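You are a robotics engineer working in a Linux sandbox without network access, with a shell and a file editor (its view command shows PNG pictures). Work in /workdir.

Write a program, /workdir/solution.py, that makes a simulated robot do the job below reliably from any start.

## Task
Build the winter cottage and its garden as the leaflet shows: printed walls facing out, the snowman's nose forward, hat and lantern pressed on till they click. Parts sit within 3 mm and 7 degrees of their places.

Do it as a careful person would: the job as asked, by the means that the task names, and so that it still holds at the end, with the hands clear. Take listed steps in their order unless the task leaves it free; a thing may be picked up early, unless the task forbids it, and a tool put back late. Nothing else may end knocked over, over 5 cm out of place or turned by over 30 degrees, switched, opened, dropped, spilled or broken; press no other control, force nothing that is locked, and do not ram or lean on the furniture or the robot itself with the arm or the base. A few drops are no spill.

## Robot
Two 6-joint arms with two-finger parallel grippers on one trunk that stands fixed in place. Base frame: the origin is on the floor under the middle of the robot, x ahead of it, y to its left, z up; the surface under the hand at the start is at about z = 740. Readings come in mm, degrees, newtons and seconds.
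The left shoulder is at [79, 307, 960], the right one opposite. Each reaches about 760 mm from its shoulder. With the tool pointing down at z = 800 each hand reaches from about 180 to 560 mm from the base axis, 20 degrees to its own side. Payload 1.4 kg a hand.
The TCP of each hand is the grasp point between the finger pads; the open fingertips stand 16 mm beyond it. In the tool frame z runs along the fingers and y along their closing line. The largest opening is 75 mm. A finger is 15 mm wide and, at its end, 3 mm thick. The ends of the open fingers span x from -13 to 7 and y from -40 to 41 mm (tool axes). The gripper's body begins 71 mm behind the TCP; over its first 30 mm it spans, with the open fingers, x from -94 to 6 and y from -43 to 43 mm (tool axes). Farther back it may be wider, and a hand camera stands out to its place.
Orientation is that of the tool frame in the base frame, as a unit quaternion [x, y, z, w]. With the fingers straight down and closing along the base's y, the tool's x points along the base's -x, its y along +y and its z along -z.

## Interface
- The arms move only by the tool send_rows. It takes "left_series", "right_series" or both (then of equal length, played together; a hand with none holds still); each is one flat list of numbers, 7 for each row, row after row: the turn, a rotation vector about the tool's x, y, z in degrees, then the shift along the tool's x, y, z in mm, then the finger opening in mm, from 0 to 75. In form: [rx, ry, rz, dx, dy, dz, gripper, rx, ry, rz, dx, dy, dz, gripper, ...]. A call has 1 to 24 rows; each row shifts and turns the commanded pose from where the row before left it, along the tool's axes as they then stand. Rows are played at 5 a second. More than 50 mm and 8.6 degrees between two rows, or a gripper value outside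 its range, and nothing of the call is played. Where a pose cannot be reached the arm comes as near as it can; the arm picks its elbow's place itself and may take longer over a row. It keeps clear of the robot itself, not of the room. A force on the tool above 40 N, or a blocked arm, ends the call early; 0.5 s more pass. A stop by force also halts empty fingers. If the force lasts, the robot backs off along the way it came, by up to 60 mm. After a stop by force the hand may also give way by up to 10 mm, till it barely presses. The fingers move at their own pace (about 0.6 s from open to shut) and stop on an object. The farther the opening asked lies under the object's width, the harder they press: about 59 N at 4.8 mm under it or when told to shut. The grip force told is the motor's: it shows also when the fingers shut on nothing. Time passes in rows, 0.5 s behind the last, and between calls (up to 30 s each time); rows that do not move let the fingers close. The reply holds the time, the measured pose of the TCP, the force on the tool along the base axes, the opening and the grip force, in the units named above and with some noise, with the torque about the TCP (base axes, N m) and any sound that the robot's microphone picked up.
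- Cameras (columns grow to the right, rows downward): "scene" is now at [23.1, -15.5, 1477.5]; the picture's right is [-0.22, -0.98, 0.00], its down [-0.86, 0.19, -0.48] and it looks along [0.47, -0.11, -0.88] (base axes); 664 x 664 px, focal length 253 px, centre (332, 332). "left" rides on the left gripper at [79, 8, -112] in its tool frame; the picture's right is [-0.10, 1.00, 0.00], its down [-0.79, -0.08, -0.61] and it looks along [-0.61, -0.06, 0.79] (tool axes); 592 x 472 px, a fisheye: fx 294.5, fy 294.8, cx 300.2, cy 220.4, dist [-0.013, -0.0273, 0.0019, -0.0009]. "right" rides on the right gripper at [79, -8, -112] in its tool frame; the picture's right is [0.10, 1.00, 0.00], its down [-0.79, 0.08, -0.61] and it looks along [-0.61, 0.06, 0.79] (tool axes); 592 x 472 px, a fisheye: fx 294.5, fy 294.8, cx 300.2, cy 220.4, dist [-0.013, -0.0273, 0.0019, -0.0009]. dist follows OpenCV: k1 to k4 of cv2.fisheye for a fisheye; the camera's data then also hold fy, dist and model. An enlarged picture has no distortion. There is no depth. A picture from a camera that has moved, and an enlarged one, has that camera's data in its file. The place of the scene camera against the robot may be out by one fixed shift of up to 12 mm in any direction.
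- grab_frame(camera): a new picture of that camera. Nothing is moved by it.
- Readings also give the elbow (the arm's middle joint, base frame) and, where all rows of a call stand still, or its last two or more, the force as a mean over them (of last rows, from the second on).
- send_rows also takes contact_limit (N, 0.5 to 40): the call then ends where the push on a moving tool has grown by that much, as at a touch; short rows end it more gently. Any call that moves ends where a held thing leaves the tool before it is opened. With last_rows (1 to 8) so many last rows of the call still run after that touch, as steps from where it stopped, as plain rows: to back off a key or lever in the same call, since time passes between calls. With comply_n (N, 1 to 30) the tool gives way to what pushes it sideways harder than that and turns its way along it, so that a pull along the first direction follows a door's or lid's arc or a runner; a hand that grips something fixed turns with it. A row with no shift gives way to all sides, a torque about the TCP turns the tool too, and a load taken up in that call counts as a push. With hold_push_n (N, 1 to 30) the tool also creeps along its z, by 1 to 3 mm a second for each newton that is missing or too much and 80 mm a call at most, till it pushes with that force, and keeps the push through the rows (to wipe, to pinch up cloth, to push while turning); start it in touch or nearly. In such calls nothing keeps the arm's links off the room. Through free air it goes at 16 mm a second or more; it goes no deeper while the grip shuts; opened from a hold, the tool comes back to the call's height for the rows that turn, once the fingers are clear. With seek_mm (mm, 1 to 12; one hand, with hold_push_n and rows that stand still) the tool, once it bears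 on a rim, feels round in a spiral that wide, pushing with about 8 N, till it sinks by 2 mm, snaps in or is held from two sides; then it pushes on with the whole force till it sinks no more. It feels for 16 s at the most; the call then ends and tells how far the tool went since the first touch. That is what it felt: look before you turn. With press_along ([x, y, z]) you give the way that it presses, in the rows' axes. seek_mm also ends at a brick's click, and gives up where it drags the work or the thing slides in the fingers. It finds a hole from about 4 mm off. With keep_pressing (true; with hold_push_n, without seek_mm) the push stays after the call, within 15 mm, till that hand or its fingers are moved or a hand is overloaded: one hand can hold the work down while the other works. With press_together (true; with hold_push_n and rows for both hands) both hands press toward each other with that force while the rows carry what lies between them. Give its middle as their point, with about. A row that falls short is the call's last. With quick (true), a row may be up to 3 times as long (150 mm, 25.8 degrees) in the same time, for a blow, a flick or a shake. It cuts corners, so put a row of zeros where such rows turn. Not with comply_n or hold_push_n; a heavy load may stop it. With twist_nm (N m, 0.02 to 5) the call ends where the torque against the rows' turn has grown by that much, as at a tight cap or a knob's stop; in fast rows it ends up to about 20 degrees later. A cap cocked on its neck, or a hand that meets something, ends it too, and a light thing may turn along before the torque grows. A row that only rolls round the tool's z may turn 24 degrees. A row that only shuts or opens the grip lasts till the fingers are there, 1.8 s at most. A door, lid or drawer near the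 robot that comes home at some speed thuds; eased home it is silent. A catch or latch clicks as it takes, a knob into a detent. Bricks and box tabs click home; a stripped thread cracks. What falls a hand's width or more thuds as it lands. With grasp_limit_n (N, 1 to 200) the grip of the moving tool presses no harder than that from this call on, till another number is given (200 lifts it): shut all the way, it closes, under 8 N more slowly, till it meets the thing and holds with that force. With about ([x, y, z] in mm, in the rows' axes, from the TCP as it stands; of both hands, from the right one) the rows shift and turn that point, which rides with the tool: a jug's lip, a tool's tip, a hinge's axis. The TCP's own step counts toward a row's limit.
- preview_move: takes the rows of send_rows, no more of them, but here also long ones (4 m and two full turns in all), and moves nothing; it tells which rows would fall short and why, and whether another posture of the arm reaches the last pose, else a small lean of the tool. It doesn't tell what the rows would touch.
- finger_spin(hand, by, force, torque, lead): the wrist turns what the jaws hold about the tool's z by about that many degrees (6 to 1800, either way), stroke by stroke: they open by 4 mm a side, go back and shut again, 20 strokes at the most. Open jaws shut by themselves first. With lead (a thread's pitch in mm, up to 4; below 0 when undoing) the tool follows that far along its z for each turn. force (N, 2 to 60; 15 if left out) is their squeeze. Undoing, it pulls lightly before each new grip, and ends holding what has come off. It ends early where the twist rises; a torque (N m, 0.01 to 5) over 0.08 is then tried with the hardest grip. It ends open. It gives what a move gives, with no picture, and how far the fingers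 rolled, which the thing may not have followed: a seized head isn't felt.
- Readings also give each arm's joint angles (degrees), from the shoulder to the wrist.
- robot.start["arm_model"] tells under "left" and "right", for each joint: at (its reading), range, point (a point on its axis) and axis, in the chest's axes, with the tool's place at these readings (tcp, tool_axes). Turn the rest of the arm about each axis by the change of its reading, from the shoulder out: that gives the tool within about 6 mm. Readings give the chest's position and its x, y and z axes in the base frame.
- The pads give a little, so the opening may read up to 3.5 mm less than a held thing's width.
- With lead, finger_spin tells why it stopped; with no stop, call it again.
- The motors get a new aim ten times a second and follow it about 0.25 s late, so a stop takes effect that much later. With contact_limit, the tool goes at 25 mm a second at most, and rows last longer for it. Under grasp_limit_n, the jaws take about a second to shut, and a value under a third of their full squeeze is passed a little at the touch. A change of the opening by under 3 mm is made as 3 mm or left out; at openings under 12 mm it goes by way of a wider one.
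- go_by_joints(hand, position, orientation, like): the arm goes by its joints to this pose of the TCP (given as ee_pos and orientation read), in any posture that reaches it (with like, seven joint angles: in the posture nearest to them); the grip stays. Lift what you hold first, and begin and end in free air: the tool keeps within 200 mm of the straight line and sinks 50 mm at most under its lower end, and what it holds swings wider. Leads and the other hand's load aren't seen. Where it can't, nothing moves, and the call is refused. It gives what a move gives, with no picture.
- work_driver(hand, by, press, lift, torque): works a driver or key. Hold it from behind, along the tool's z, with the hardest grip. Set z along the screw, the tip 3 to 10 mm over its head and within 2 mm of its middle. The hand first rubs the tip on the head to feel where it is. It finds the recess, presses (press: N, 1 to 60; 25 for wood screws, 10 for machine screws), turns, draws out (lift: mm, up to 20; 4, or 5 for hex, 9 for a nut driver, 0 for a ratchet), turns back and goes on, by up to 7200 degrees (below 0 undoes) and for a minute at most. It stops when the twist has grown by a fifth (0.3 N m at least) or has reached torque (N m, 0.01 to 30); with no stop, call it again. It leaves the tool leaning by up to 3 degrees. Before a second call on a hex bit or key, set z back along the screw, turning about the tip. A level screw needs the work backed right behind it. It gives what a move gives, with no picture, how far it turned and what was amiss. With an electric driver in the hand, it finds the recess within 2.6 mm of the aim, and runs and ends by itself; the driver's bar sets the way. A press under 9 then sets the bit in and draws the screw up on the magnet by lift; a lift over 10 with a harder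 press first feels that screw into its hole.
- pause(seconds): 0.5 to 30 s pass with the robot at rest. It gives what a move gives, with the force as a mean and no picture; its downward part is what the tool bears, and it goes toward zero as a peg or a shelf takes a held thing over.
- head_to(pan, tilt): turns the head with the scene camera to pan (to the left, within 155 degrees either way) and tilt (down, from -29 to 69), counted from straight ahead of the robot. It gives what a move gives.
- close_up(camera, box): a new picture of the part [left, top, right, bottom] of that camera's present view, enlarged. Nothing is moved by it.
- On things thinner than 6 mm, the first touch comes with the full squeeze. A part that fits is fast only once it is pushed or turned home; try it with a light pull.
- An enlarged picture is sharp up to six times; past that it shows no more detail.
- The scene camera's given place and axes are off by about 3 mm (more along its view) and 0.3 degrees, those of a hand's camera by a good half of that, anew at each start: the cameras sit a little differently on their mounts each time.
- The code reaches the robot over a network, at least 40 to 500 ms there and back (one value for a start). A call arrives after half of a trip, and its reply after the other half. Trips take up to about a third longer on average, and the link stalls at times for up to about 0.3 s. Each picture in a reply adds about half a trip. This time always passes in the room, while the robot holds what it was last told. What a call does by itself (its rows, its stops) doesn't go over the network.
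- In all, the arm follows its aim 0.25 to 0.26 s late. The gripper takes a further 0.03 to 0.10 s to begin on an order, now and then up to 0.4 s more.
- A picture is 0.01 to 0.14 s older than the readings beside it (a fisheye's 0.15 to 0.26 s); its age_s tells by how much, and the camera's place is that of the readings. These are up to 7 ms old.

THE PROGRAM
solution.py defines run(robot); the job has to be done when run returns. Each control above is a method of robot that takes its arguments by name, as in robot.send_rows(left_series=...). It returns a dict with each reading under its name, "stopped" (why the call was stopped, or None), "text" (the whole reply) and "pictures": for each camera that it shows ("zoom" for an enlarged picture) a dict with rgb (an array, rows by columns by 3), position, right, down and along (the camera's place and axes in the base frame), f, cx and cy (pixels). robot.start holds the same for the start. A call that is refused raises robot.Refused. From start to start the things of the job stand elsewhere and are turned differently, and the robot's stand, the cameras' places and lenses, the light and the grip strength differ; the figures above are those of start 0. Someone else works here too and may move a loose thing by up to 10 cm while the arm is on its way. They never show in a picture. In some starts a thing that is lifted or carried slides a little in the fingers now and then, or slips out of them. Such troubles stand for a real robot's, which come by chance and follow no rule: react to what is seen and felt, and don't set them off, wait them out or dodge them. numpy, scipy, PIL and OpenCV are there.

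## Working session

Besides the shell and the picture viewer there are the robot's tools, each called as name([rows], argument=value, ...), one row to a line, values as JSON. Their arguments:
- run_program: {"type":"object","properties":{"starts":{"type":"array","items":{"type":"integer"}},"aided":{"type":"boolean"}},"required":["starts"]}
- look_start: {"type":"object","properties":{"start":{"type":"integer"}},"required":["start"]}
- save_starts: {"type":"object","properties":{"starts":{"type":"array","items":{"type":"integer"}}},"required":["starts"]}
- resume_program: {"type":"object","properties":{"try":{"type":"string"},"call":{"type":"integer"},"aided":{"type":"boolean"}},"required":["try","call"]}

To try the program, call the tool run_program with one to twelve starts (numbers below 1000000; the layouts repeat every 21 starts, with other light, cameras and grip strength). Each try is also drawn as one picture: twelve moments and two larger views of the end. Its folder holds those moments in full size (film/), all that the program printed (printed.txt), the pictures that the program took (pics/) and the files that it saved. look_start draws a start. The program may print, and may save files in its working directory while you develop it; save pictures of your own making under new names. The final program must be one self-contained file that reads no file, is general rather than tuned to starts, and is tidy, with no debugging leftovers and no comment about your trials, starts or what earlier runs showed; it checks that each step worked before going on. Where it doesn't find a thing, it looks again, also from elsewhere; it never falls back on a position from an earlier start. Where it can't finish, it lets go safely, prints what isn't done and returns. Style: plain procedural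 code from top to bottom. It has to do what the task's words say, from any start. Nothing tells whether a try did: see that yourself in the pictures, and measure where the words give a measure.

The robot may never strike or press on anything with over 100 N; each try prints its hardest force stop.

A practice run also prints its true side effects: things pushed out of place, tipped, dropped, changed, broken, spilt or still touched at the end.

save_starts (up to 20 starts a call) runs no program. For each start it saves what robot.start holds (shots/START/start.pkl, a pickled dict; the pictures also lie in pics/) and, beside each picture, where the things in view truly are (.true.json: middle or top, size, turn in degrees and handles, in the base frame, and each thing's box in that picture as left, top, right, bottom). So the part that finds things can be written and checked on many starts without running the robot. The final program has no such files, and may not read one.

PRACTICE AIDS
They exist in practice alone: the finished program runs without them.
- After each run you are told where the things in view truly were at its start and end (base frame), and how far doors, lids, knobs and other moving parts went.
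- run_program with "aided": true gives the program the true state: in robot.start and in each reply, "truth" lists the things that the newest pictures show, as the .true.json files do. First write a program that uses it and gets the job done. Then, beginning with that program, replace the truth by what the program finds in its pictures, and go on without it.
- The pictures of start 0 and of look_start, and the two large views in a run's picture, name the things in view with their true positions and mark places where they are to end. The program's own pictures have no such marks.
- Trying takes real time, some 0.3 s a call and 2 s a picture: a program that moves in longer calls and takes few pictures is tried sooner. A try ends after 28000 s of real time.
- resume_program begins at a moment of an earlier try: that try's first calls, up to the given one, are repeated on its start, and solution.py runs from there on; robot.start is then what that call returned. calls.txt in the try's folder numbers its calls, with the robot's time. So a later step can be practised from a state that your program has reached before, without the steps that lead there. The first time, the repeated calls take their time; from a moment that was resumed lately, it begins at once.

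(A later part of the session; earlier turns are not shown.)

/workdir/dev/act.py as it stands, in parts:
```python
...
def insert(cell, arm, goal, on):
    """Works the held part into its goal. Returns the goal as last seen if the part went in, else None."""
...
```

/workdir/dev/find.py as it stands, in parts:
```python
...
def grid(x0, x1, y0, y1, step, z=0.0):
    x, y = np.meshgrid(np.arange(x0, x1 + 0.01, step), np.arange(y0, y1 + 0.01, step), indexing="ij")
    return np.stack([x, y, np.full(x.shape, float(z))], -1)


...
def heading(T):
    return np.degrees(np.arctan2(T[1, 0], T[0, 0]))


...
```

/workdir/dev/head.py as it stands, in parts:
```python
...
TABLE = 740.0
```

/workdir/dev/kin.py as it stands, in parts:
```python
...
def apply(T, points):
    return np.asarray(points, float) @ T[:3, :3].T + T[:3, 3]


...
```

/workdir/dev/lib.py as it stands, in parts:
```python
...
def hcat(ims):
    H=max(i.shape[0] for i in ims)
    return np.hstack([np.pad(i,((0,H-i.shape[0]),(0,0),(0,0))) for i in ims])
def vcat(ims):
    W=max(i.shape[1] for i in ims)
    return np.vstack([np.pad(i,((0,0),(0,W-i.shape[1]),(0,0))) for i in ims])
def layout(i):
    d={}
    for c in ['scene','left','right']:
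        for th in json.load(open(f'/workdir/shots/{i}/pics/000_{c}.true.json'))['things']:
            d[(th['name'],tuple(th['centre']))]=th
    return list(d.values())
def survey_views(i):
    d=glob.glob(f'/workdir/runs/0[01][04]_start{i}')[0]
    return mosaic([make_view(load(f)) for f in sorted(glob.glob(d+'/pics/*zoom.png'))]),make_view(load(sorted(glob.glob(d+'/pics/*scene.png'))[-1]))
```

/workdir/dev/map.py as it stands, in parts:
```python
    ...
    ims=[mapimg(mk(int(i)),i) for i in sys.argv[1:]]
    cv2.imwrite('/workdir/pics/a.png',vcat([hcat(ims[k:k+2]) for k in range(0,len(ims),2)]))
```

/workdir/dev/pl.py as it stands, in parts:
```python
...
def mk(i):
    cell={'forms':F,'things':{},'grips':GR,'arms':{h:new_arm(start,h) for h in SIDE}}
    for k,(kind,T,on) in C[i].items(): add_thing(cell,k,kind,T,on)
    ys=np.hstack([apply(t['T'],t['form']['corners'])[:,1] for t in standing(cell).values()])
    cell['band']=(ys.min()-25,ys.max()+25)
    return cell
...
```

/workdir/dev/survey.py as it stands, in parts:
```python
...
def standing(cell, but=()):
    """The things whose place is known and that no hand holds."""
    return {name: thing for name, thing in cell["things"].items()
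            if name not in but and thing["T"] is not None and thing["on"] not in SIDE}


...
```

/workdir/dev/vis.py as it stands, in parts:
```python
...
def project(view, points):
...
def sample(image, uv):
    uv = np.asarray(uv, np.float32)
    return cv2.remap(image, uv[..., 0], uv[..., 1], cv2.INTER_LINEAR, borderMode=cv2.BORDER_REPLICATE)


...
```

```bash
cd /workdir; dev/sum.sh 025; cat dev/sum.sh dev/log.sh; cat dev/lib.py; cat /tmp/pl2.py; ls runs | tr '\n' ' '
```

```text
== 025_start0
43 tea light: R1 in0(-1.4)
64 door gable: L9 STOPPED@76 ASTRAY@77 in0(0.7)
90 window gable: drag-base ASTRAY@93 drag-rack L>base38 ASTRAY@120 in0(1.4) drag-base R>base22 in0(1.4) L10 GAVE@211 GAVE@311 ASTRAY@312 GAVE@316 ASTRAY@317 ASTRAY@327 ASTRAY@341 ASTRAY@345 ASTRAY@355 ASTRAY@366 ASTRAY@368 ASTRAY@381 ASTRAY@383 ASTRAY@392 ASTRAY@408 ASTRAY@413 ASTRAY@417 ASTRAY@420 ASTRAY@423 ASTRAY@425 ASTRAY@430 ASTRAY@432 ASTRAY@437 ASTRAY@444 ASTRAY@449 GAVE@459 ASTRAY@461 "thud" ASTRAY@467 search@476 FAIL
477 side wall 1: L>base12 in0(0.4) R1 in0(0.8)
524 side wall 2: L>base13 in0(0.3) R2 in0(0.1)
571 roof: R2 in0(-1.5)
597 green tree: R2 in0(0.0)
618 teal tree: R1 in0(-0.8)
647 gold tree: R2 ASTRAY@655 ASTRAY@657 in0(-0.8)
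674 snowman body: R2 in1(0.1)
708 lamp post: R2 in0(-1.4)
730 lantern: L9 "snap" in4(-0.7)
788 snowman head: L>None15 R3 in0(-1.6)
834 hat: R2 "snap" in1(0.1)
862 gate post 1: R2 in0(-0.8)
884 gate post 2: R1 in0(-0.9)
906 fence 1: R5 ASTRAY@907 ASTRAY@909 ASTRAY@916 ASTRAY@918 in0(0.2)
934 fence 2: L1 in0(-1.6)
958 fence 3: L5 GAVE@971 in0(-1.1) R6 in0(0.6)
1012 fence 4: L3 in0(-0.4)
1040 end:
== 025_start13
45 tea light: R1 in0(-0.8)
67 door gable: L5 in0(0.7)
91 window gable: L>base18 ASTRAY@92 ASTRAY@97 in0(0.5) R4 in0(0.2) ASTRAY@137 ASTRAY@139
142 side wall 1: L>base15 in1(0.4) R4 in0(0.9)
199 side wall 2: L8 ASTRAY@211 in0(0.8) ASTRAY@230
234 roof: R2 in0(-1.5)
260 green tree: R3 in1(0.2)
296 teal tree: R4 in0(-1.4)
317 gold tree: R2 in0(-1.1)
342 snowman body: R6 in0(-1.3)
363 lamp post: R3 in0(-0.5)
388 lantern: R11 "snap" in1(-0.7)
421 snowman head: R4 in0(-1.1)
446 hat: R2 "snap" in0(0.0)
468 gate post 1: R3 in0(-1.1)
490 gate post 2: R1 in0(-0.0)
513 fence 1: L8 in0(1.8)
540 fence 2: L1 in0(-0.1)
563 fence 3: L3 in0(0.3)
587 fence 4: L4 MISSED@598 L9 in0(0.5)
625 end:
== 025_start2
42 tea light: R1 in0(-2.5)
65 door gable: L4 ASTRAY@76 in0(1.4)
91 window gable: L>base14 in0(0.6) R2 MISSED@122 R8 in0(0.9)
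147 side wall 1: L>base15 in0(0.3) R4 in1(-0.3)
205 side wall 2: L6 in0(1.4)
235 roof: R2 in0(-0.8)
259 green tree: R2 ASTRAY@271 in0(1.4) ASTRAY@283
287 teal tree: R0 in0(-0.3)
312 gold tree: R4 in0(-0.7)
337 snowman body: R2 in0(-2.0)
361 lamp post: R2 in0(-1.1)
385 lantern: R10 "snap" in0(-1.9)
411 snowman head: L5 ASTRAY@415 in0(-0.3)
440 hat: R3 "snap" in0(0.4)
468 gate post 1: R4 in0(-0.7)
491 gate post 2: R1 in0(-1.4)
517 fence 1: R2 ASTRAY@518 in2(0.2)
554 fence 2: L1 in1(0.4)
585 fence 3: L3 GAVE@598 in0(0.4) R3 MISSED@622 L8 in0(0.9)
650 fence 4: L3 in0(0.2)
673 end:
== 025_start3
45 tea light: R0 search@58 L1 in0(-1.4)
84 door gable: L2 in0(-0.4)
107 window gable: L7 in0(1.4)
134 side wall 1: L6 ASTRAY@142 ASTRAY@144 in0(1.0)
166 side wall 2: L5 in0(1.4)
194 roof: R2 MISSED@203 L2 in0(-2.1)
227 green tree: R4 in0(0.6)
251 teal tree: R2 in0(0.2)
274 gold tree: R1 in0(-0.3)
297 snowman body: R2 in0(-0.9)
325 lamp post: R1 in1(-0.1)
359 lantern: R12 R18 "snap" in1(-3.3)
396 snowman head: R>None14 R3 R8 in0(-1.0)
444 hat: R2 "snap" in0(-0.2)
470 gate post 1: R4 in0(-0.2)
494 gate post 2: R1 in0(-0.3)
518 fence 1: R3 in0(0.5)
542 fence 2: L1 in1(0.5)
573 fence 3: L2 in0(0.7)
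596 fence 4: L3 GAVE@727 GAVE@853 GAVE@958 GAVE@1072 search@1086 FAIL
1087 end:
#!/bin/bash
# sum.sh run : one line per part
python3 - "$@" <<'PY'
import sys,re,glob
for d in sorted(glob.glob('/workdir/runs/%s*'%sys.argv[1])):
    print('==',d.split('/')[-1]); cur=''
    for l in open(d+'/log.txt'):
        m=re.match(r'\[(\d+) (\d+)s\] (.*)',l)
        if not m: continue
        n,t,x=m.groups()
        if x.startswith('CHECKPOINT'):
            if cur: print(cur)
            cur='%s %s:'%(n,x[11:].split(' cpu')[0])
        elif x.startswith('plan '):
            w=re.search(r'(left|right) (\w+) ([\d.e+]+)',x); cur+=' %s%s%.0f'%(w[1][0].upper(),'' if w[2]=='goal' else '>'+w[2],float(w[3]))
        elif x.startswith('IN '): w=x.split(); cur+=' in%s(%s)'%(w[-3],w[-1])
        elif x.startswith('RESULT'): cur+=' FAIL'*x.endswith('False')
        elif x.startswith('TEXT'): cur+=' "'+x[12:]+'"'
        elif x.startswith('DRAG'): cur+=' drag-'+x.split()[1]
        elif x.split()[0] in('GAVE','LOST','MISSED','STOPPED','CRASH','NO','search','ASTRAY','BAD','ODD'): cur+=' %s@%s'%(x.split()[0],n)
    print(cur)
PY
#!/bin/bash
# log.sh run from to [pattern]
grep -v "\[{\|\] \[\]" /workdir/runs/$1/log.txt | awk -v a=$2 -v b=$3 '{n=substr($1,2)+0; if(n>=a&&n<=b)print}' | cut -c1-170 | sed 's/  */ /g; s/steer to/st/; s/surprise/su/; s/share/sh/; s/\[ /[/g; s/ \]/]/g; s/^\[\([0-9]*\) [0-9]*s\]/\1/; s/ sd \[.*//' | grep -E "${4:-.}"
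import json,glob,pickle,os
_d='/workdir/dev/'
for _f in ['head','kin','geo','vis','shapes','find','survey','arm','room','plan','look','act','dev']:
    exec(compile(open(_d+_f+'.py').read(),_d+_f+'.py','exec'))
np.set_printoptions(precision=2,suppress=True,linewidth=170)
def load(fn):
    p=json.load(open(fn.replace('.png','.json')))
    p['rgb']=cv2.imread(fn)[...,::-1].copy()
    return p
def draw(view,marks,S=2,col=(0,255,0),im=None):
    if im is None: im=cv2.resize(view['rgb'].astype(np.uint8)[...,::-1],None,fx=S,fy=S,interpolation=cv2.INTER_CUBIC)
    uv=(project(view,marks[:,:3])+0.5)*S-0.5
    for u,v in uv:
        if 0<=u<im.shape[1]-1 and 0<=v<im.shape[0]-1: im[int(v+.5),int(u+.5)]=col
    return im
def runpics(run):
    """pair log entries with their picture files"""
    L=pickle.load(open(run+'/log.pkl','rb'))
    fs=[f for f in sorted(glob.glob(run+'/pics/*.png')) if not os.path.basename(f).startswith('000')]
    out=[];k=0;last=None
    for tag,r,c in L:
        if 'right_ee_pos' in r: last=r
        for cam in r['pictures']:
            while True:
                p=load(fs[k]);k+=1
                if np.allclose(p['position'],r['pictures'][cam]['position']) and fs[k-1].endswith(cam+'.png'): break
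            out.append((tag,cam,p,last,c,fs[k-1]))
    return out
def rectify(v,O,ax,up,x0,x1,z0,z1,S,grid=10,gamma=0.7):
    a=np.arange(x0,x1,1/S);z=np.arange(z1,z0,-1/S);A,Z=np.meshgrid(a,z)
    X=np.array(O,float)+A[...,None]*np.array(ax,float)+Z[...,None]*np.array(up,float)
    im=sample(v['rgb'],project(v,X));im=(255*(im/255)**gamma).astype(np.uint8)[...,::-1].copy()
    for t in range(-200,200,grid):
        y=int((z1-t)*S);x=int((t-x0)*S)
        cv2.putText(im,str(t),(0,y),0,0.3,(0,255,255));cv2.putText(im,str(t),(x,im.shape[0]-2),0,0.3,(0,255,255))
        for u in range(-200,200,grid): cv2.circle(im,(int((u-x0)*S),y),1,(0,255,0),-1)
    return im
def hcat(ims):
    H=max(i.shape[0] for i in ims)
    return np.hstack([np.pad(i,((0,H-i.shape[0]),(0,0),(0,0))) for i in ims])
def vcat(ims):
    W=max(i.shape[1] for i in ims)
    return np.vstack([np.pad(i,((0,0),(0,W-i.shape[1]),(0,0))) for i in ims])
def layout(i):
    d={}
    for c in ['scene','left','right']:
        for th in json.load(open(f'/workdir/shots/{i}/pics/000_{c}.true.json'))['things']:
            d[(th['name'],tuple(th['centre']))]=th
    return list(d.values())
def survey_views(i):
    d=glob.glob(f'/workdir/runs/0[01][04]_start{i}')[0]
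    return mosaic([make_view(load(f)) for f in sorted(glob.glob(d+'/pics/*zoom.png'))]),make_view(load(sorted(glob.glob(d+'/pics/*scene.png'))[-1]))
import sys; sys.path.insert(0,'/tmp')
from pl import *
dx=float(sys.argv[1])
for i in (map(int,sys.argv[2:]) if len(sys.argv)>2 else range(20)):
    cell=mk(i);s='%d:'%i;t=time.time()
    for a in cell['arms'].values(): a['errors'][0]=dx
    for name,on,P in building_steps():
        th=cell['things'][name]
        s+=' '+''.join(w[:2] for w in name.split())+'='
        if th['kind'] in WALLS:
            for b,pl in (('base',P),('rack',inv(cell['things']['rack']['T'])@th['T'])):
                d=plan_drag(cell,b,name,pl)
                if d: s+='[%s %s %.0f %.0f]'%(b,d['handle'],(d['to']-cell['things'][b]['T'])[0,3],heading(d['to'])-heading(cell['things'][b]['T'])); move_board(cell,b,d['to'])
        goal=cell['things'][on]['T']@P
        if th['T'] is None: s+='?'
        for leg in range(4 if th['T'] is not None else 0):
            m=plan_move(cell,name,goal)
            if m is None:
                maps=room_maps(cell,[name])
                s+='NONE(%d,%d)'%tuple(np.isfinite(grip_costs(cell,th['kind'],T,9,maps)[0]).sum() for T in (th['T'],goal));break
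            G=inv(th['T'])@m['tool']
            s+='%s%s%.0f/%.0f'%(m['hand'][0].upper(),'e'*bool(th['kind']=='fence' and abs(G[1,1])<.5),np.degrees(np.arccos(-G[2,2])),m['cost'])
            th['T']=m['to']
            if m['on']=='goal': break
            s+='>'
        th['T']=goal; th['on']='base'
    print(' '.join(w for w in s.split(' ') if not __import__('re').fullmatch(r'\w+=[LR]\d+/[0-5]',w)),'%.0fs'%(time.time()-t),flush=True)
002_start0 003_start0 004_start1 004_start12 004_start13 004_start2 004_start3 004_start5 004_start6 004_start7 005_start1 006_start13 007_start13 008_start13 008_start34 008_start55 008_start76 009_start0 010_start0 010_start10 010_start11 010_start14 010_start15 010_start16 010_start17 010_start18 010_start19 010_start4 010_start8 010_start9 011_start2 012_start11 012_start13 012_start15 012_start16 012_start17 012_start19 012_start8 012_start9 013_start11 013_start13 013_start15 013_start16 013_start9 014_start13 014_start15 014_start16 014_start9 015_start11 015_start13 015_start15 015_start16 015_start8 015_start9 016_start13 017_start13 018_start13 019_start13 019_start15 019_start16 019_start2 020_start13 020_start15 020_start2 021_start2 022_start0 022_start1 022_start13 022_start16 022_start2 022_start3 023_start3 024_start3 025_start0 025_start13 025_start2 025_start3 026_start3 027_start3 
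```

View /workdir/start0/pics/000_scene.png

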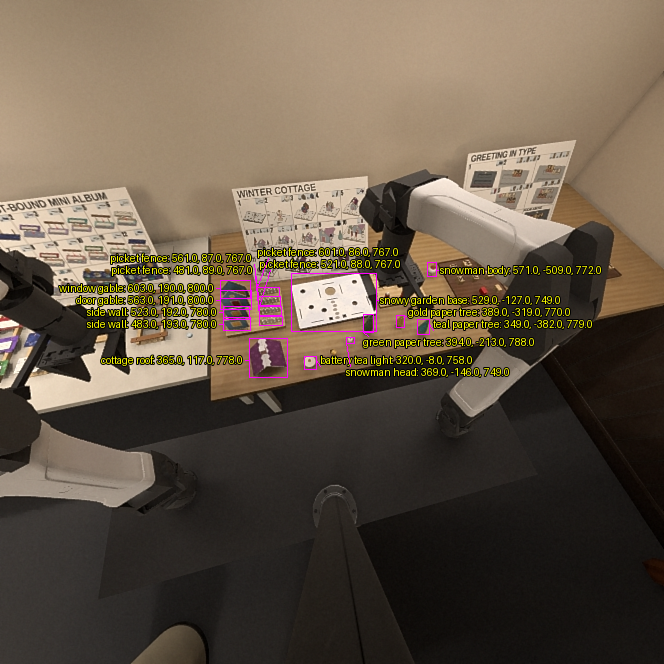

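```bash
cd /workdir/dev; cat /tmp/pl.py; (python3 /tmp/pl2.py 0 > /tmp/pl_0.txt &  python3 /tmp/pl2.py -20 > /tmp/pl_m20.txt; wait); cat /tmp/pl_0.txt; echo; cat /tmp/pl_m20.txt
```

```text
import sys,time;sys.path.insert(0,'/workdir/dev')
from lib import *
F=kit_shapes();C=pickle.load(open('/tmp/cells.pkl','rb'));GR={}
start=pickle.load(open('/workdir/shots/0/start.pkl','rb'))
def mk(i):
    cell={'forms':F,'things':{},'grips':GR,'arms':{h:new_arm(start,h) for h in SIDE}}
    for k,(kind,T,on) in C[i].items(): add_thing(cell,k,kind,T,on)
    ys=np.hstack([apply(t['T'],t['form']['corners'])[:,1] for t in standing(cell).values()])
    cell['band']=(ys.min()-25,ys.max()+25)
    return cell
if __name__=='__main__':
  for i in (map(int,sys.argv[1:]) if len(sys.argv)>1 else range(20)):
    cell=mk(i);s='%d:'%i;t=time.time()
    for name,on,P in building_steps():
        th=cell['things'][name];goal=cell['things'][on]['T']@P
        s+=' '+''.join(w[:2] for w in name.split())+'='
        if th['T'] is None: s+='?'
        for leg in range(4 if th['T'] is not None else 0):
            m=plan_move(cell,name,goal)
            if m is None:
                maps=room_maps(cell,[name]);g,_=grips_of(cell,th['kind'])
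                s+='NONE(%d,%d)'%tuple(np.isfinite(grip_costs(cell,th['kind'],T,GRIPS[th['kind']][2]+9,maps,g)[0]).sum() for T in (th['T'],goal));break
            z=(inv(th['T'])@m['tool'])[2,:3]
            s+='%s%.0f/%.0f'%(m['hand'][0].upper(),np.degrees(np.arctan2(z[0],-z[2])),m['cost'])
            th['T']=m['to']
            if m['on']=='goal': break
            s+='>'
        th['T']=goal
    print(s,'%.0fs'%(time.time()-t))
0: doga=L55/12 wiga=[base door gable -40 0][rack side wall 1 -28 20]L20/16>R30/4 siwa1=L15/14>R20/3 siwa2=L15/15>R20/3 la=L55/9 snhe=R10/17>R20/3 fe1=R30/6 10s
1: doga=L45/9 wiga=[rack side wall 1 -40 20]L20/19>R35/7 siwa1=L20/15>R20/3 siwa2=L20/15>R20/4 la=R75/11 ha=R30/8 fe1=R30/6 fe3=L40/6 6s
2: wiga=L35/10 siwa1=L25/9 gotr=R40/6 la=R60/10 4s
3: wiga=L30/7 siwa1=L20/6 lapo=? la=R65/29>L50/8 snhe=R10/12 7s
4: la=NONE(2,51) snhe=R20/14 5s
5: wiga=L35/11 siwa1=L5/14>R20/3 la=R75/30>R50/8 8s
6: doga=L10/17>L15/1 wiga=[rack side wall 1 -40 -10]L30/4 siwa1=L20/6 siwa2=L5/18>L20/4 snbo=R55/8 la=NONE(0,48) snhe=R10/27>L30/17 ha=L30/7 gapo2=R35/6 fe1=NONE(36,0) fe3=L30/8 9s
7: la=R75/15 snhe=R10/11 5s
8: wiga=L5/14>R20/2 siwa1=L5/15>R20/3 siwa2=L20/6 la=R70/16 4s
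9: wiga=L15/19>R40/6 siwa1=L10/15>R20/4 siwa2=L25/11 ro=R45/6 la=R45/7 fe1=R35/9 4s
10: la=R75/32>L50/8 ha=NONE(0,45) 8s
11: doga=L40/7 wiga=[rack side wall 1 -15 0]L20/22>R40/9 siwa1=L15/15>R20/3 siwa2=L15/15>R20/4 la=L45/8 snhe=R0/8 fe3=L40/6 5s
12: doga=L40/7 wiga=L25/17>R20/3 siwa1=L15/15>R20/3 siwa2=L15/15>R20/3 snbo=R50/6 la=R55/10 snhe=R20/19>R10/3 fe3=L40/6 6s
13: wiga=L10/17>R30/4 siwa1=L5/15>R20/4 siwa2=L20/7 snbo=R50/6 la=R55/11 3s
14: doga=[rack side wall 1 -15 10]L50/9 wiga=[base door gable -40 0]L45/22>R25/4 siwa1=L15/15>R20/3 siwa2=L15/15>R20/3 la=NONE(0,56) snhe=NONE(0,45) fe1=Re35/10 fe4=Le35/22>L25/3 5s
15: wiga=L10/18>R40/5 siwa1=L5/15>R20/3 siwa2=L20/9 la=R45/7 snhe=L30/6 fe1=L45/7 4s
16: wiga=L25/6 la=R110/35>R50/8 snhe=R20/12 7s
17: doga=L35/8 wiga=[rack side wall 1 -40 20]L15/17>R40/5 siwa1=L0/17>R20/3 siwa2=L10/17>R20/6 la=R60/9 fe1=L45/7 5s
18: wiga=L45/12 siwa1=L5/14>R20/3 siwa2=L20/6 la=L90/32>R55/10 7s
19: la=R55/9 snhe=? 4s

0: doga=[rack side wall 1 -28 20]L60/11 wiga=[base door gable -40 0]L25/20>R40/8 siwa1=L20/15>R20/3 siwa2=L20/16>R20/4 la=L55/10 snhe=R10/17>R20/3 fe1=Re25/9 fe3=L40/6 10s
1: doga=[rack side wall 1 -15 0]L50/11 wiga=[base door gable -28 0][rack side wall 1 -25 20]L20/18>R30/6 siwa1=L15/15>R20/3 siwa2=L20/15>R20/3 la=R75/12 snhe=NONE(0,43) ha=R35/8 fe1=Re25/9 8s
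2: wiga=L10/14>R25/3 siwa1=L0/15>R20/3 siwa2=L20/6 gotr=R40/6 la=R65/10 4s
3: wiga=L35/11 siwa1=L25/9 lapo=? la=R55/10 snhe=R10/12 4s
4: siwa1=L20/6 la=NONE(2,54) snhe=L30/12 5s
5: doga=L25/7 wiga=[rack side wall 1 -40 20]L10/15>R25/3 siwa1=L10/14>R20/4 siwa2=L20/8 la=R65/12 fe1=R30/6 5s
6: doga=[rack side wall 1 -40 -10]L5/16>L20/2 wiga=L40/6 siwa1=[base window gable -40 0]L20/5 siwa2=L5/18>L20/4 tetr=L35/6 lapo=R50/6 la=NONE(0,53) snhe=R10/25>L30/14 ha=L25/7 fe1=NONE(30,0) fe3=L25/9 fe4=L10/6 8s
7: la=R75/14 snhe=R20/12 4s
8: doga=L30/6 wiga=L5/17>R25/3 siwa1=L5/15>R20/3 siwa2=L25/9 la=R70/16 4s
9: doga=L40/7 wiga=L20/25>R50/9 siwa1=L10/16>R20/4 siwa2=L10/18>R20/6 ro=L45/6 la=R45/7 fe1=Re40/13 4s
10: siwa1=L20/6 la=R70/30>L50/8 ha=NONE(0,44) 8s
11: doga=L45/9 wiga=[base door gable -40 0][rack side wall 1 -40 20]L15/16>R25/4 siwa1=L40/22>R20/3 siwa2=L15/15>R20/3 la=L55/10 snhe=R0/8 fe1=Re25/9 6s
12: doga=L45/8 wiga=L35/23>R10/6 siwa1=L20/15>R20/3 siwa2=L20/16>R20/3 snbo=NONE(0,25) la=R55/10 snhe=R30/26>R20/4 fe3=L40/8 fe4=L45/8 7s
13: doga=L30/6 wiga=[rack side wall 1 -40 10]L10/17>R40/6 siwa1=L10/15>R20/4 siwa2=L10/15>R20/4 snbo=R50/7 la=R55/11 4s
14: doga=[rack side wall 1 -15 10]L55/11 wiga=[base door gable -40 0][rack side wall 1 -25 10]L30/19>R35/6 siwa1=L15/15>R20/3 siwa2=L15/15>R20/4 gotr=R45/6 la=NONE(0,53) snhe=NONE(0,46) fe1=Re30/10 fe4=L40/6 6s
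15: doga=L35/6 wiga=L15/22>R45/8 siwa1=L5/16>R20/4 siwa2=L25/12 la=R45/7 snhe=L30/8 fe1=L45/7 4s
16: wiga=[rack side wall 1 -28 10]L20/9 siwa1=L20/6 la=R115/37>R50/8 snhe=R20/18>R20/3 9s
17: doga=L10/17>R25/3 wiga=[rack side wall 1 -40 20]L15/19>R45/8 siwa1=L5/18>R20/4 siwa2=L10/20>R25/9 la=R60/10 fe1=L50/8 6s
18: wiga=L10/15>R30/3 siwa1=L5/15>R20/3 siwa2=L25/9 la=L85/31>L50/8 7s
19: siwa1=L20/6 la=L55/9 snhe=? 4s
```

```bash
cd /workdir; for r in 025_start0 025_start2 025_start3 025_start13; do grep -A1 "near " runs/$r/log.txt | grep -v "^--" | paste - - | sed 's/  */ /g' | awk '{ $1="";$2=""; print}' | sed -E 's/near ([a-z ]+) ([0-9.]+) \[([^]]*)\].*share ([0-9.]+) n ([0-9]+) col ([0-9.]+) surprise ([0-9.]+).*/\1 \2 sh\4 col\6 su\7;/' | tr '\n' ' '; echo; done
```

```text
  tea light 0.78 sh0.83 col0.75 su0.9;   roof 0.94 sh0.87 col0.94 su2.3;   green tree 0.91 sh0.41 col0.91 su1.3;   teal tree 0.91 sh0.54 col0.93 su1.1;   gold tree 0.84 sh0.65 col0.77 su1.5;   snowman body 0.76 sh0.65 col0.79 su0.9;   lamp post 0.68 sh0.63 col0.62 su1.3;   lantern 0.64 sh0.65 col0.70 su0.9;   snowman head 0.69 sh0.59 col0.72 su1.3;   snowman head 0.74 sh0.66 col0.74 su1.7;   hat 0.69 sh0.84 col0.68 su1.4; 
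  tea light 0.6 sh0.77 col0.59 su1.6;   roof 0.89 sh0.71 col0.87 su4.2;   green tree 0.87 sh0.51 col0.86 su0.7;   teal tree 0.64 sh0.55 col0.86 su1.8;   gold tree 0.76 sh0.60 col0.75 su0.9;   snowman body 0.63 sh0.68 col0.74 su0.7;   lantern 0.62 sh0.77 col0.73 su1.3;   snowman head 0.56 sh0.72 col0.62 su0.7;   hat 0.57 sh0.76 col0.63 su0.8; 
  tea light 0.26 sh0.14 col0.20 su0.3;   tea light 0.63 sh0.77 col0.64 su1.4;   roof 0.88 sh0.74 col0.85 su3.7;   roof 0.84 sh0.56 col0.85 su1.1;   green tree 0.92 sh0.46 col0.88 su0.6;   teal tree 0.94 sh0.60 col0.94 su1.1;   gold tree 0.88 sh0.67 col0.84 su1.5;   snowman body 0.76 sh0.64 col0.74 su1.1;   lamp post 0.47 sh0.72 col0.46 su2.3;   lantern 0.55 sh0.67 col0.46 su1.5;   lantern 0.56 sh0.52 col0.61 su1.5;   snowman head 0.54 sh0.56 col0.59 su0.4;   snowman head 0.51 sh0.61 col0.59 su0.6;   snowman head 0.62 sh0.69 col0.65 su0.3;   hat 0.54 sh0.79 col0.56 su1.6; 
  tea light 0.66 sh0.75 col0.69 su0.7;   roof 0.88 sh0.80 col0.90 su2.0;   green tree 0.87 sh0.62 col0.85 su0.8;   teal tree 0.91 sh0.50 col0.69 su1.2;   gold tree 0.48 sh0.68 col0.48 su2.3;   snowman body 0.73 sh0.68 col0.76 su0.5;   lamp post 0.64 sh0.65 col0.65 su0.8;   lantern 0.52 sh0.48 col0.58 su1.5;   snowman head 0.7 sh0.67 col0.75 su0.5;   hat 0.71 sh0.78 col0.68 su0.4; 
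```

```bash
cd /workdir/dev; cat > /tmp/lay.py <<'EOF'
import sys; sys.path.insert(0,'/tmp')
from pl import *
ims=[]
for i in map(int,sys.argv[1:]):
    cell=mk(i); v,_=survey_views(i)
    P=grid(150,760,-600,420,1.25,TABLE+5)[::-1,::-1]
    im=sample(v['rgb'],project(v,P)).astype(np.uint8)[...,::-1].copy()
    for n,t in standing(cell).items():
        if t['on'] in('rack',) or n in('leaflet','rack','holder','base'): continue
        c=apply(t['T'],t['form']['centre']); u=(int((420-c[1])/1.25),int((760-c[0])/1.25))
        cv2.putText(im,''.join(w[:2] for w in n.split()),(u[0]+8,u[1]+4),0,0.4,(0,255,255),1)
    for s in (1,-1): cv2.circle(im,(int((420-300*s)/1.25),int((760-60)/1.25)),int(500/1.25),(0,255,0),1)
    cv2.putText(im,str(i),(5,20),0,0.8,(255,0,255),2)
    ims.append(im)
cv2.imwrite('/workdir/pics/a.png',vcat([hcat(ims[k:k+2]) for k in range(0,len(ims),2)]))
EOF
python3 /tmp/lay.py 4 6 14 1 12 16
```

```text
(no output)
```

View /workdir/pics/a.png

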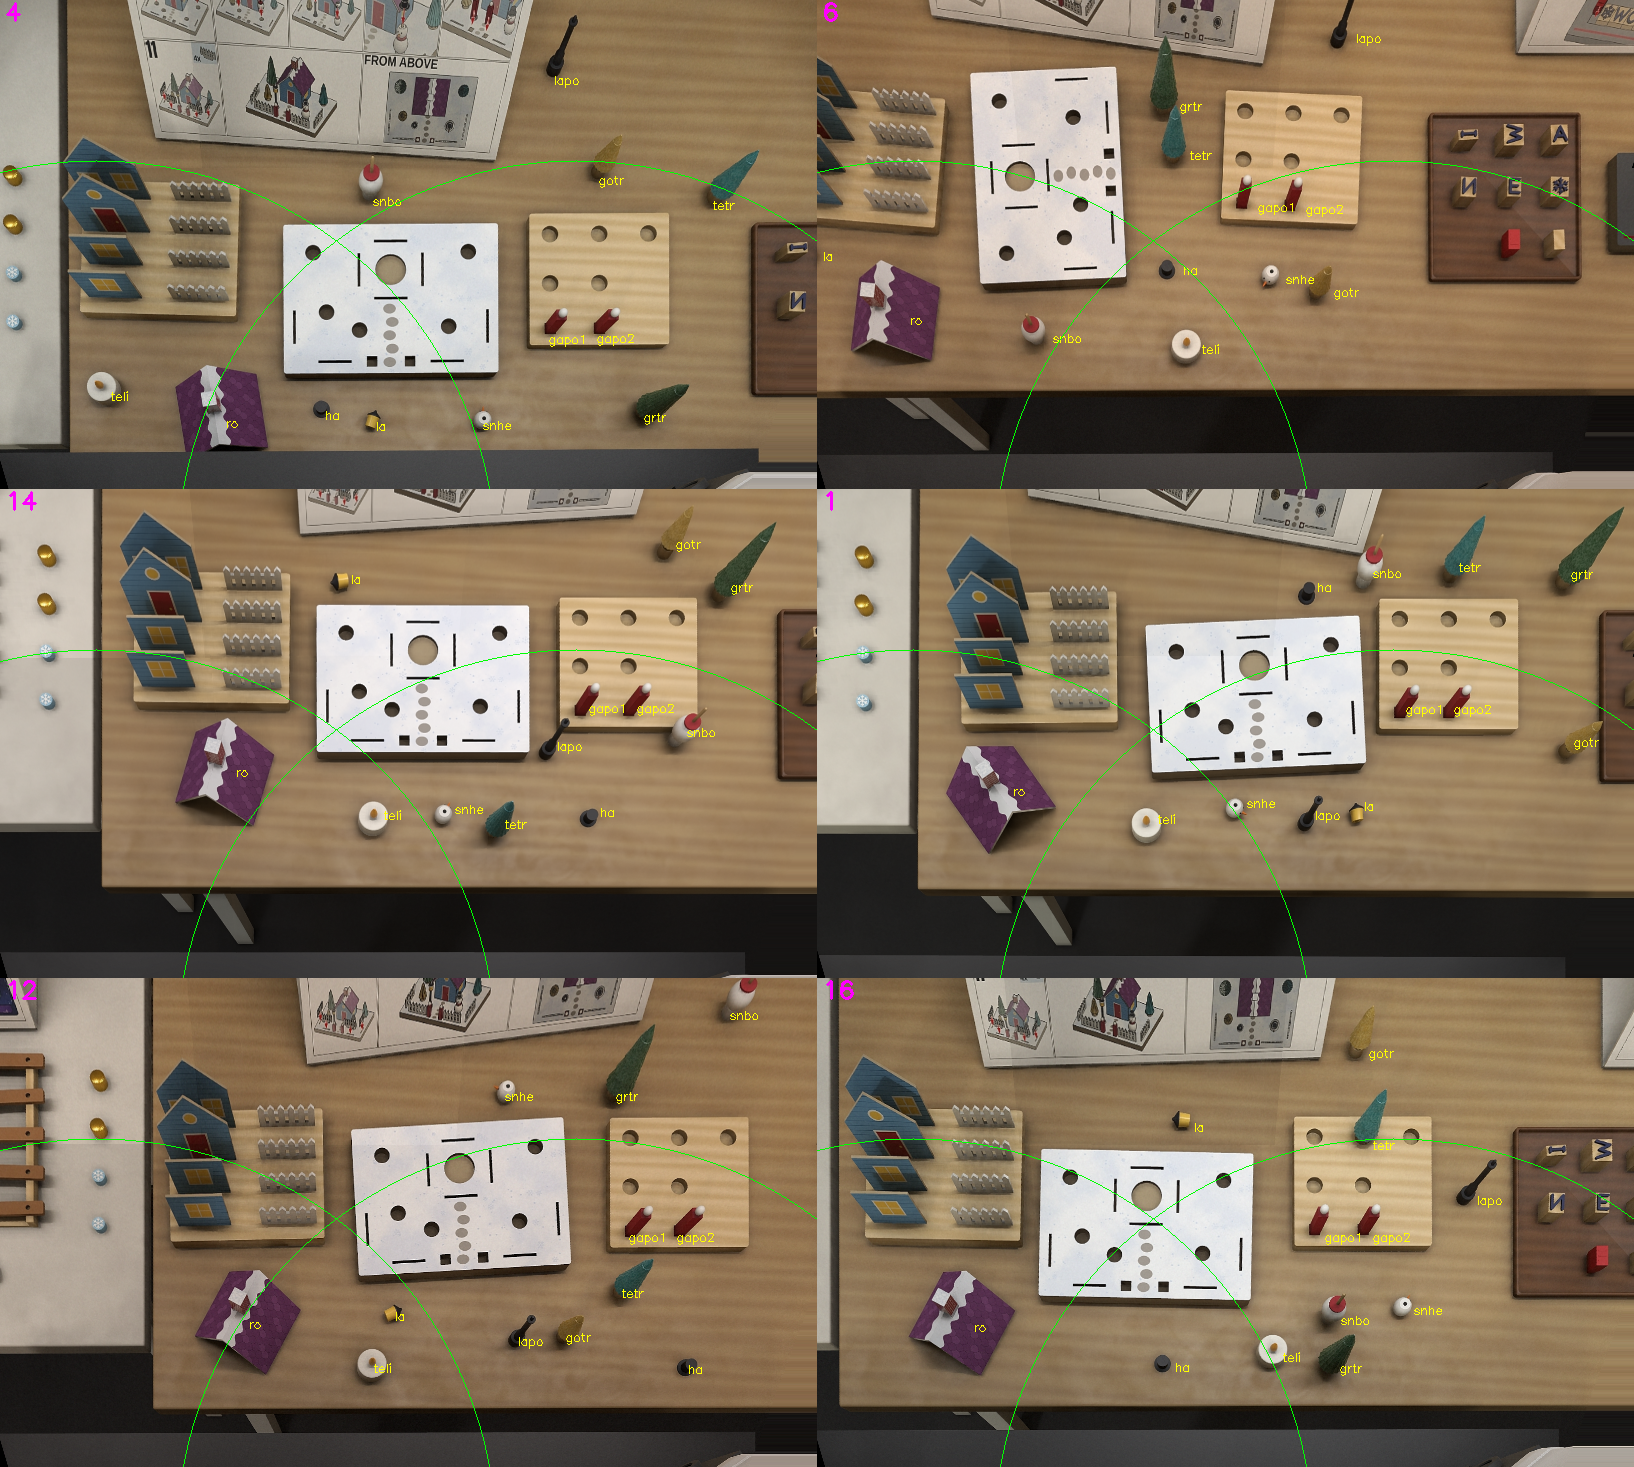

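```bash
cd /workdir/dev; cat > /tmp/t5.py <<'EOF'
import sys; sys.path.insert(0,'/tmp')
from pl import *
for i in (6,4,12,14,1):
    cell=mk(i)
    print(i,[(n,apply(t['T'],t['form']['centre']).round(),round(heading(t['T']))) for n,t in standing(cell).items() if n in('lantern','snowman body','snowman head','base','rack')])
    print('   ',[(t['name'],t['centre'],t.get('yaw'),t.get('tilt')) for t in layout(i) if any(w in t['name'] for w in('lantern','body','head','base'))])
EOF
python3 /tmp/t5.py; cat /tmp/s4.py
```

```text
6 [('base', array([530., 119., 749.]), 3), ('rack', array([554., 348., 748.]), -95), ('snowman body', array([337., 136., 772.]), 0), ('snowman head', array([ 410., -155.,  749.]), -122), ('lantern', array([439., 424., 748.]), -87)]
    [('snowy garden base', [530.0, 119.0, 749.0], 3.0, 0), ('snowman body', [337.0, 137.0, 772.0], 143.0, 0), ('snowman head', [408.0, -154.0, 749.0], -124.0, 0)]
4 [('base', array([370., -60., 749.]), -90), ('rack', array([432., 221., 748.]), -92), ('snowman body', array([508., -35., 772.]), 0), ('snowman head', array([ 229., -174.,  748.]), 87), ('lantern', array([227., -39., 748.]), -18)]
    [('snowy garden base', [370.0, -60.0, 749.0], -90.0, 0), ('snowman body', [508.0, -36.0, 772.0], -48.0, 0), ('snowman head', [228.0, -173.0, 749.0], 86.0, 0)]
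12 [('base', array([ 475., -145.,  749.]), -87), ('rack', array([504., 119., 748.]), -89), ('snowman body', array([ 713., -482.,  772.]), 0), ('snowman head', array([ 612., -200.,  749.]), 157), ('lantern', array([337., -63., 748.]), -66)]
    [('snowy garden base', [475.0, -145.0, 749.0], -87.0, 0), ('snowman body', [713.0, -483.0, 772.0], -114.0, 0), ('snowman head', [612.0, -200.0, 749.0], 154.0, 0)]
14 [('base', array([ 520., -110.,  749.]), -90), ('rack', array([571., 148., 748.]), -91), ('snowman body', array([ 455., -428.,  772.]), 0), ('snowman head', array([ 360., -138.,  748.]), -116), ('lantern', array([647.,  -8., 748.]), 99)]
    [('snowy garden base', [520.0, -110.0, 749.0], -90.0, 0), ('snowman body', [455.0, -428.0, 772.0], 177.0, 0), ('snowman head', [360.0, -138.0, 749.0], 61.0, 0)]
1 [('base', array([ 503., -128.,  749.]), -87), ('rack', array([549., 136., 748.]), -89), ('snowman body', array([ 654., -265.,  772.]), 0), ('snowman head', array([ 367., -106.,  749.]), -30), ('lantern', array([ 364., -253.,  748.]), 7)]
    [('snowy garden base', [503.0, -128.0, 749.0], -87.0, 0), ('snowman body', [655.0, -264.0, 772.0], 173.0, 0), ('snowman head', [367.0, -106.0, 749.0], -27.0, 0)]
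import sys,time;sys.path.insert(0,'/workdir/dev')
from lib import *
F=kit_shapes();cells={}
names={'cottage roof':'roof','battery tea light':'tea light','green paper tree':'green tree','teal paper tree':'teal tree','gold paper tree':'gold tree','snowman body':'snowman body','snowman head':'snowman head','door gable':'door gable'}
for i in (map(int,sys.argv[1:]) if len(sys.argv)>1 else range(20)):
    v,w=survey_views(i);cell={'forms':F,'things':{}};t=time.time();L=layout(i)
    T=find_base(cell,v);b=[t for t in L if 'base' in t['name']][0]
    TB=pose(turn('z',heading(T)),b['centre'][:2]+[758]);D=TB@inv(T);v['T']=D@v['T'];w['T']=D@w['T']
    add_thing(cell,'base','base',TB);find_rack(cell,v);find_holder(cell,v);find_leaflet(cell,w)
    s='%d %.1fs b%.0f/%.0f'%(i,time.time()-t,heading(T),b['yaw'])
    for k in ['roof','green tree','teal tree','snowman body','tea light','gold tree','snowman head','lamp post','lantern','hat']:
        add_thing(cell,k,k,None);sc,T,on=find_part(cell,v,k);cell['things'][k].update(T=T if sc>0.25 else None,on=on)
        s+=' %s %.2f%s'%(k.split()[-1][:4] if 'snow' in k else k[:4],sc,'H' if on else 'L' if T is not None and T[2,2]<.9 else '')
    for t_ in L:
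        if t_['name'] in names:
            th=cell['things'][names[t_['name']]]
            if th['T'] is None: s+=' MISS';continue
            e=np.linalg.norm(apply(th['T'],th['form']['centre'])[:2]-t_['centre'][:2]);ye=(heading(th['T'])-t_['yaw']+180)%360-180
            if th['kind']=='roof': ye=(ye+90)%180-90
            if e>3 or (th['kind'] not in ROUND and abs(ye)>5): s+=' ERR %s %.0fmm %.0fdeg'%(th['kind'],e,ye)
    print(s,'%.1fs'%(time.time()-t));cells[i]={k:(th['kind'],th['T'],th['on']) for k,th in cell['things'].items()}
    if len(sys.argv)>1:
        im=None
        for th in standing(cell).values(): im=draw(v,visible_marks(th['form'],th['T'],v['T'][:3,3]),1,im=im)
        cv2.imwrite('/workdir/pics/a.png',im[:900])
if len(sys.argv)==1: pickle.dump(cells,open('/tmp/cells.pkl','wb'))
```

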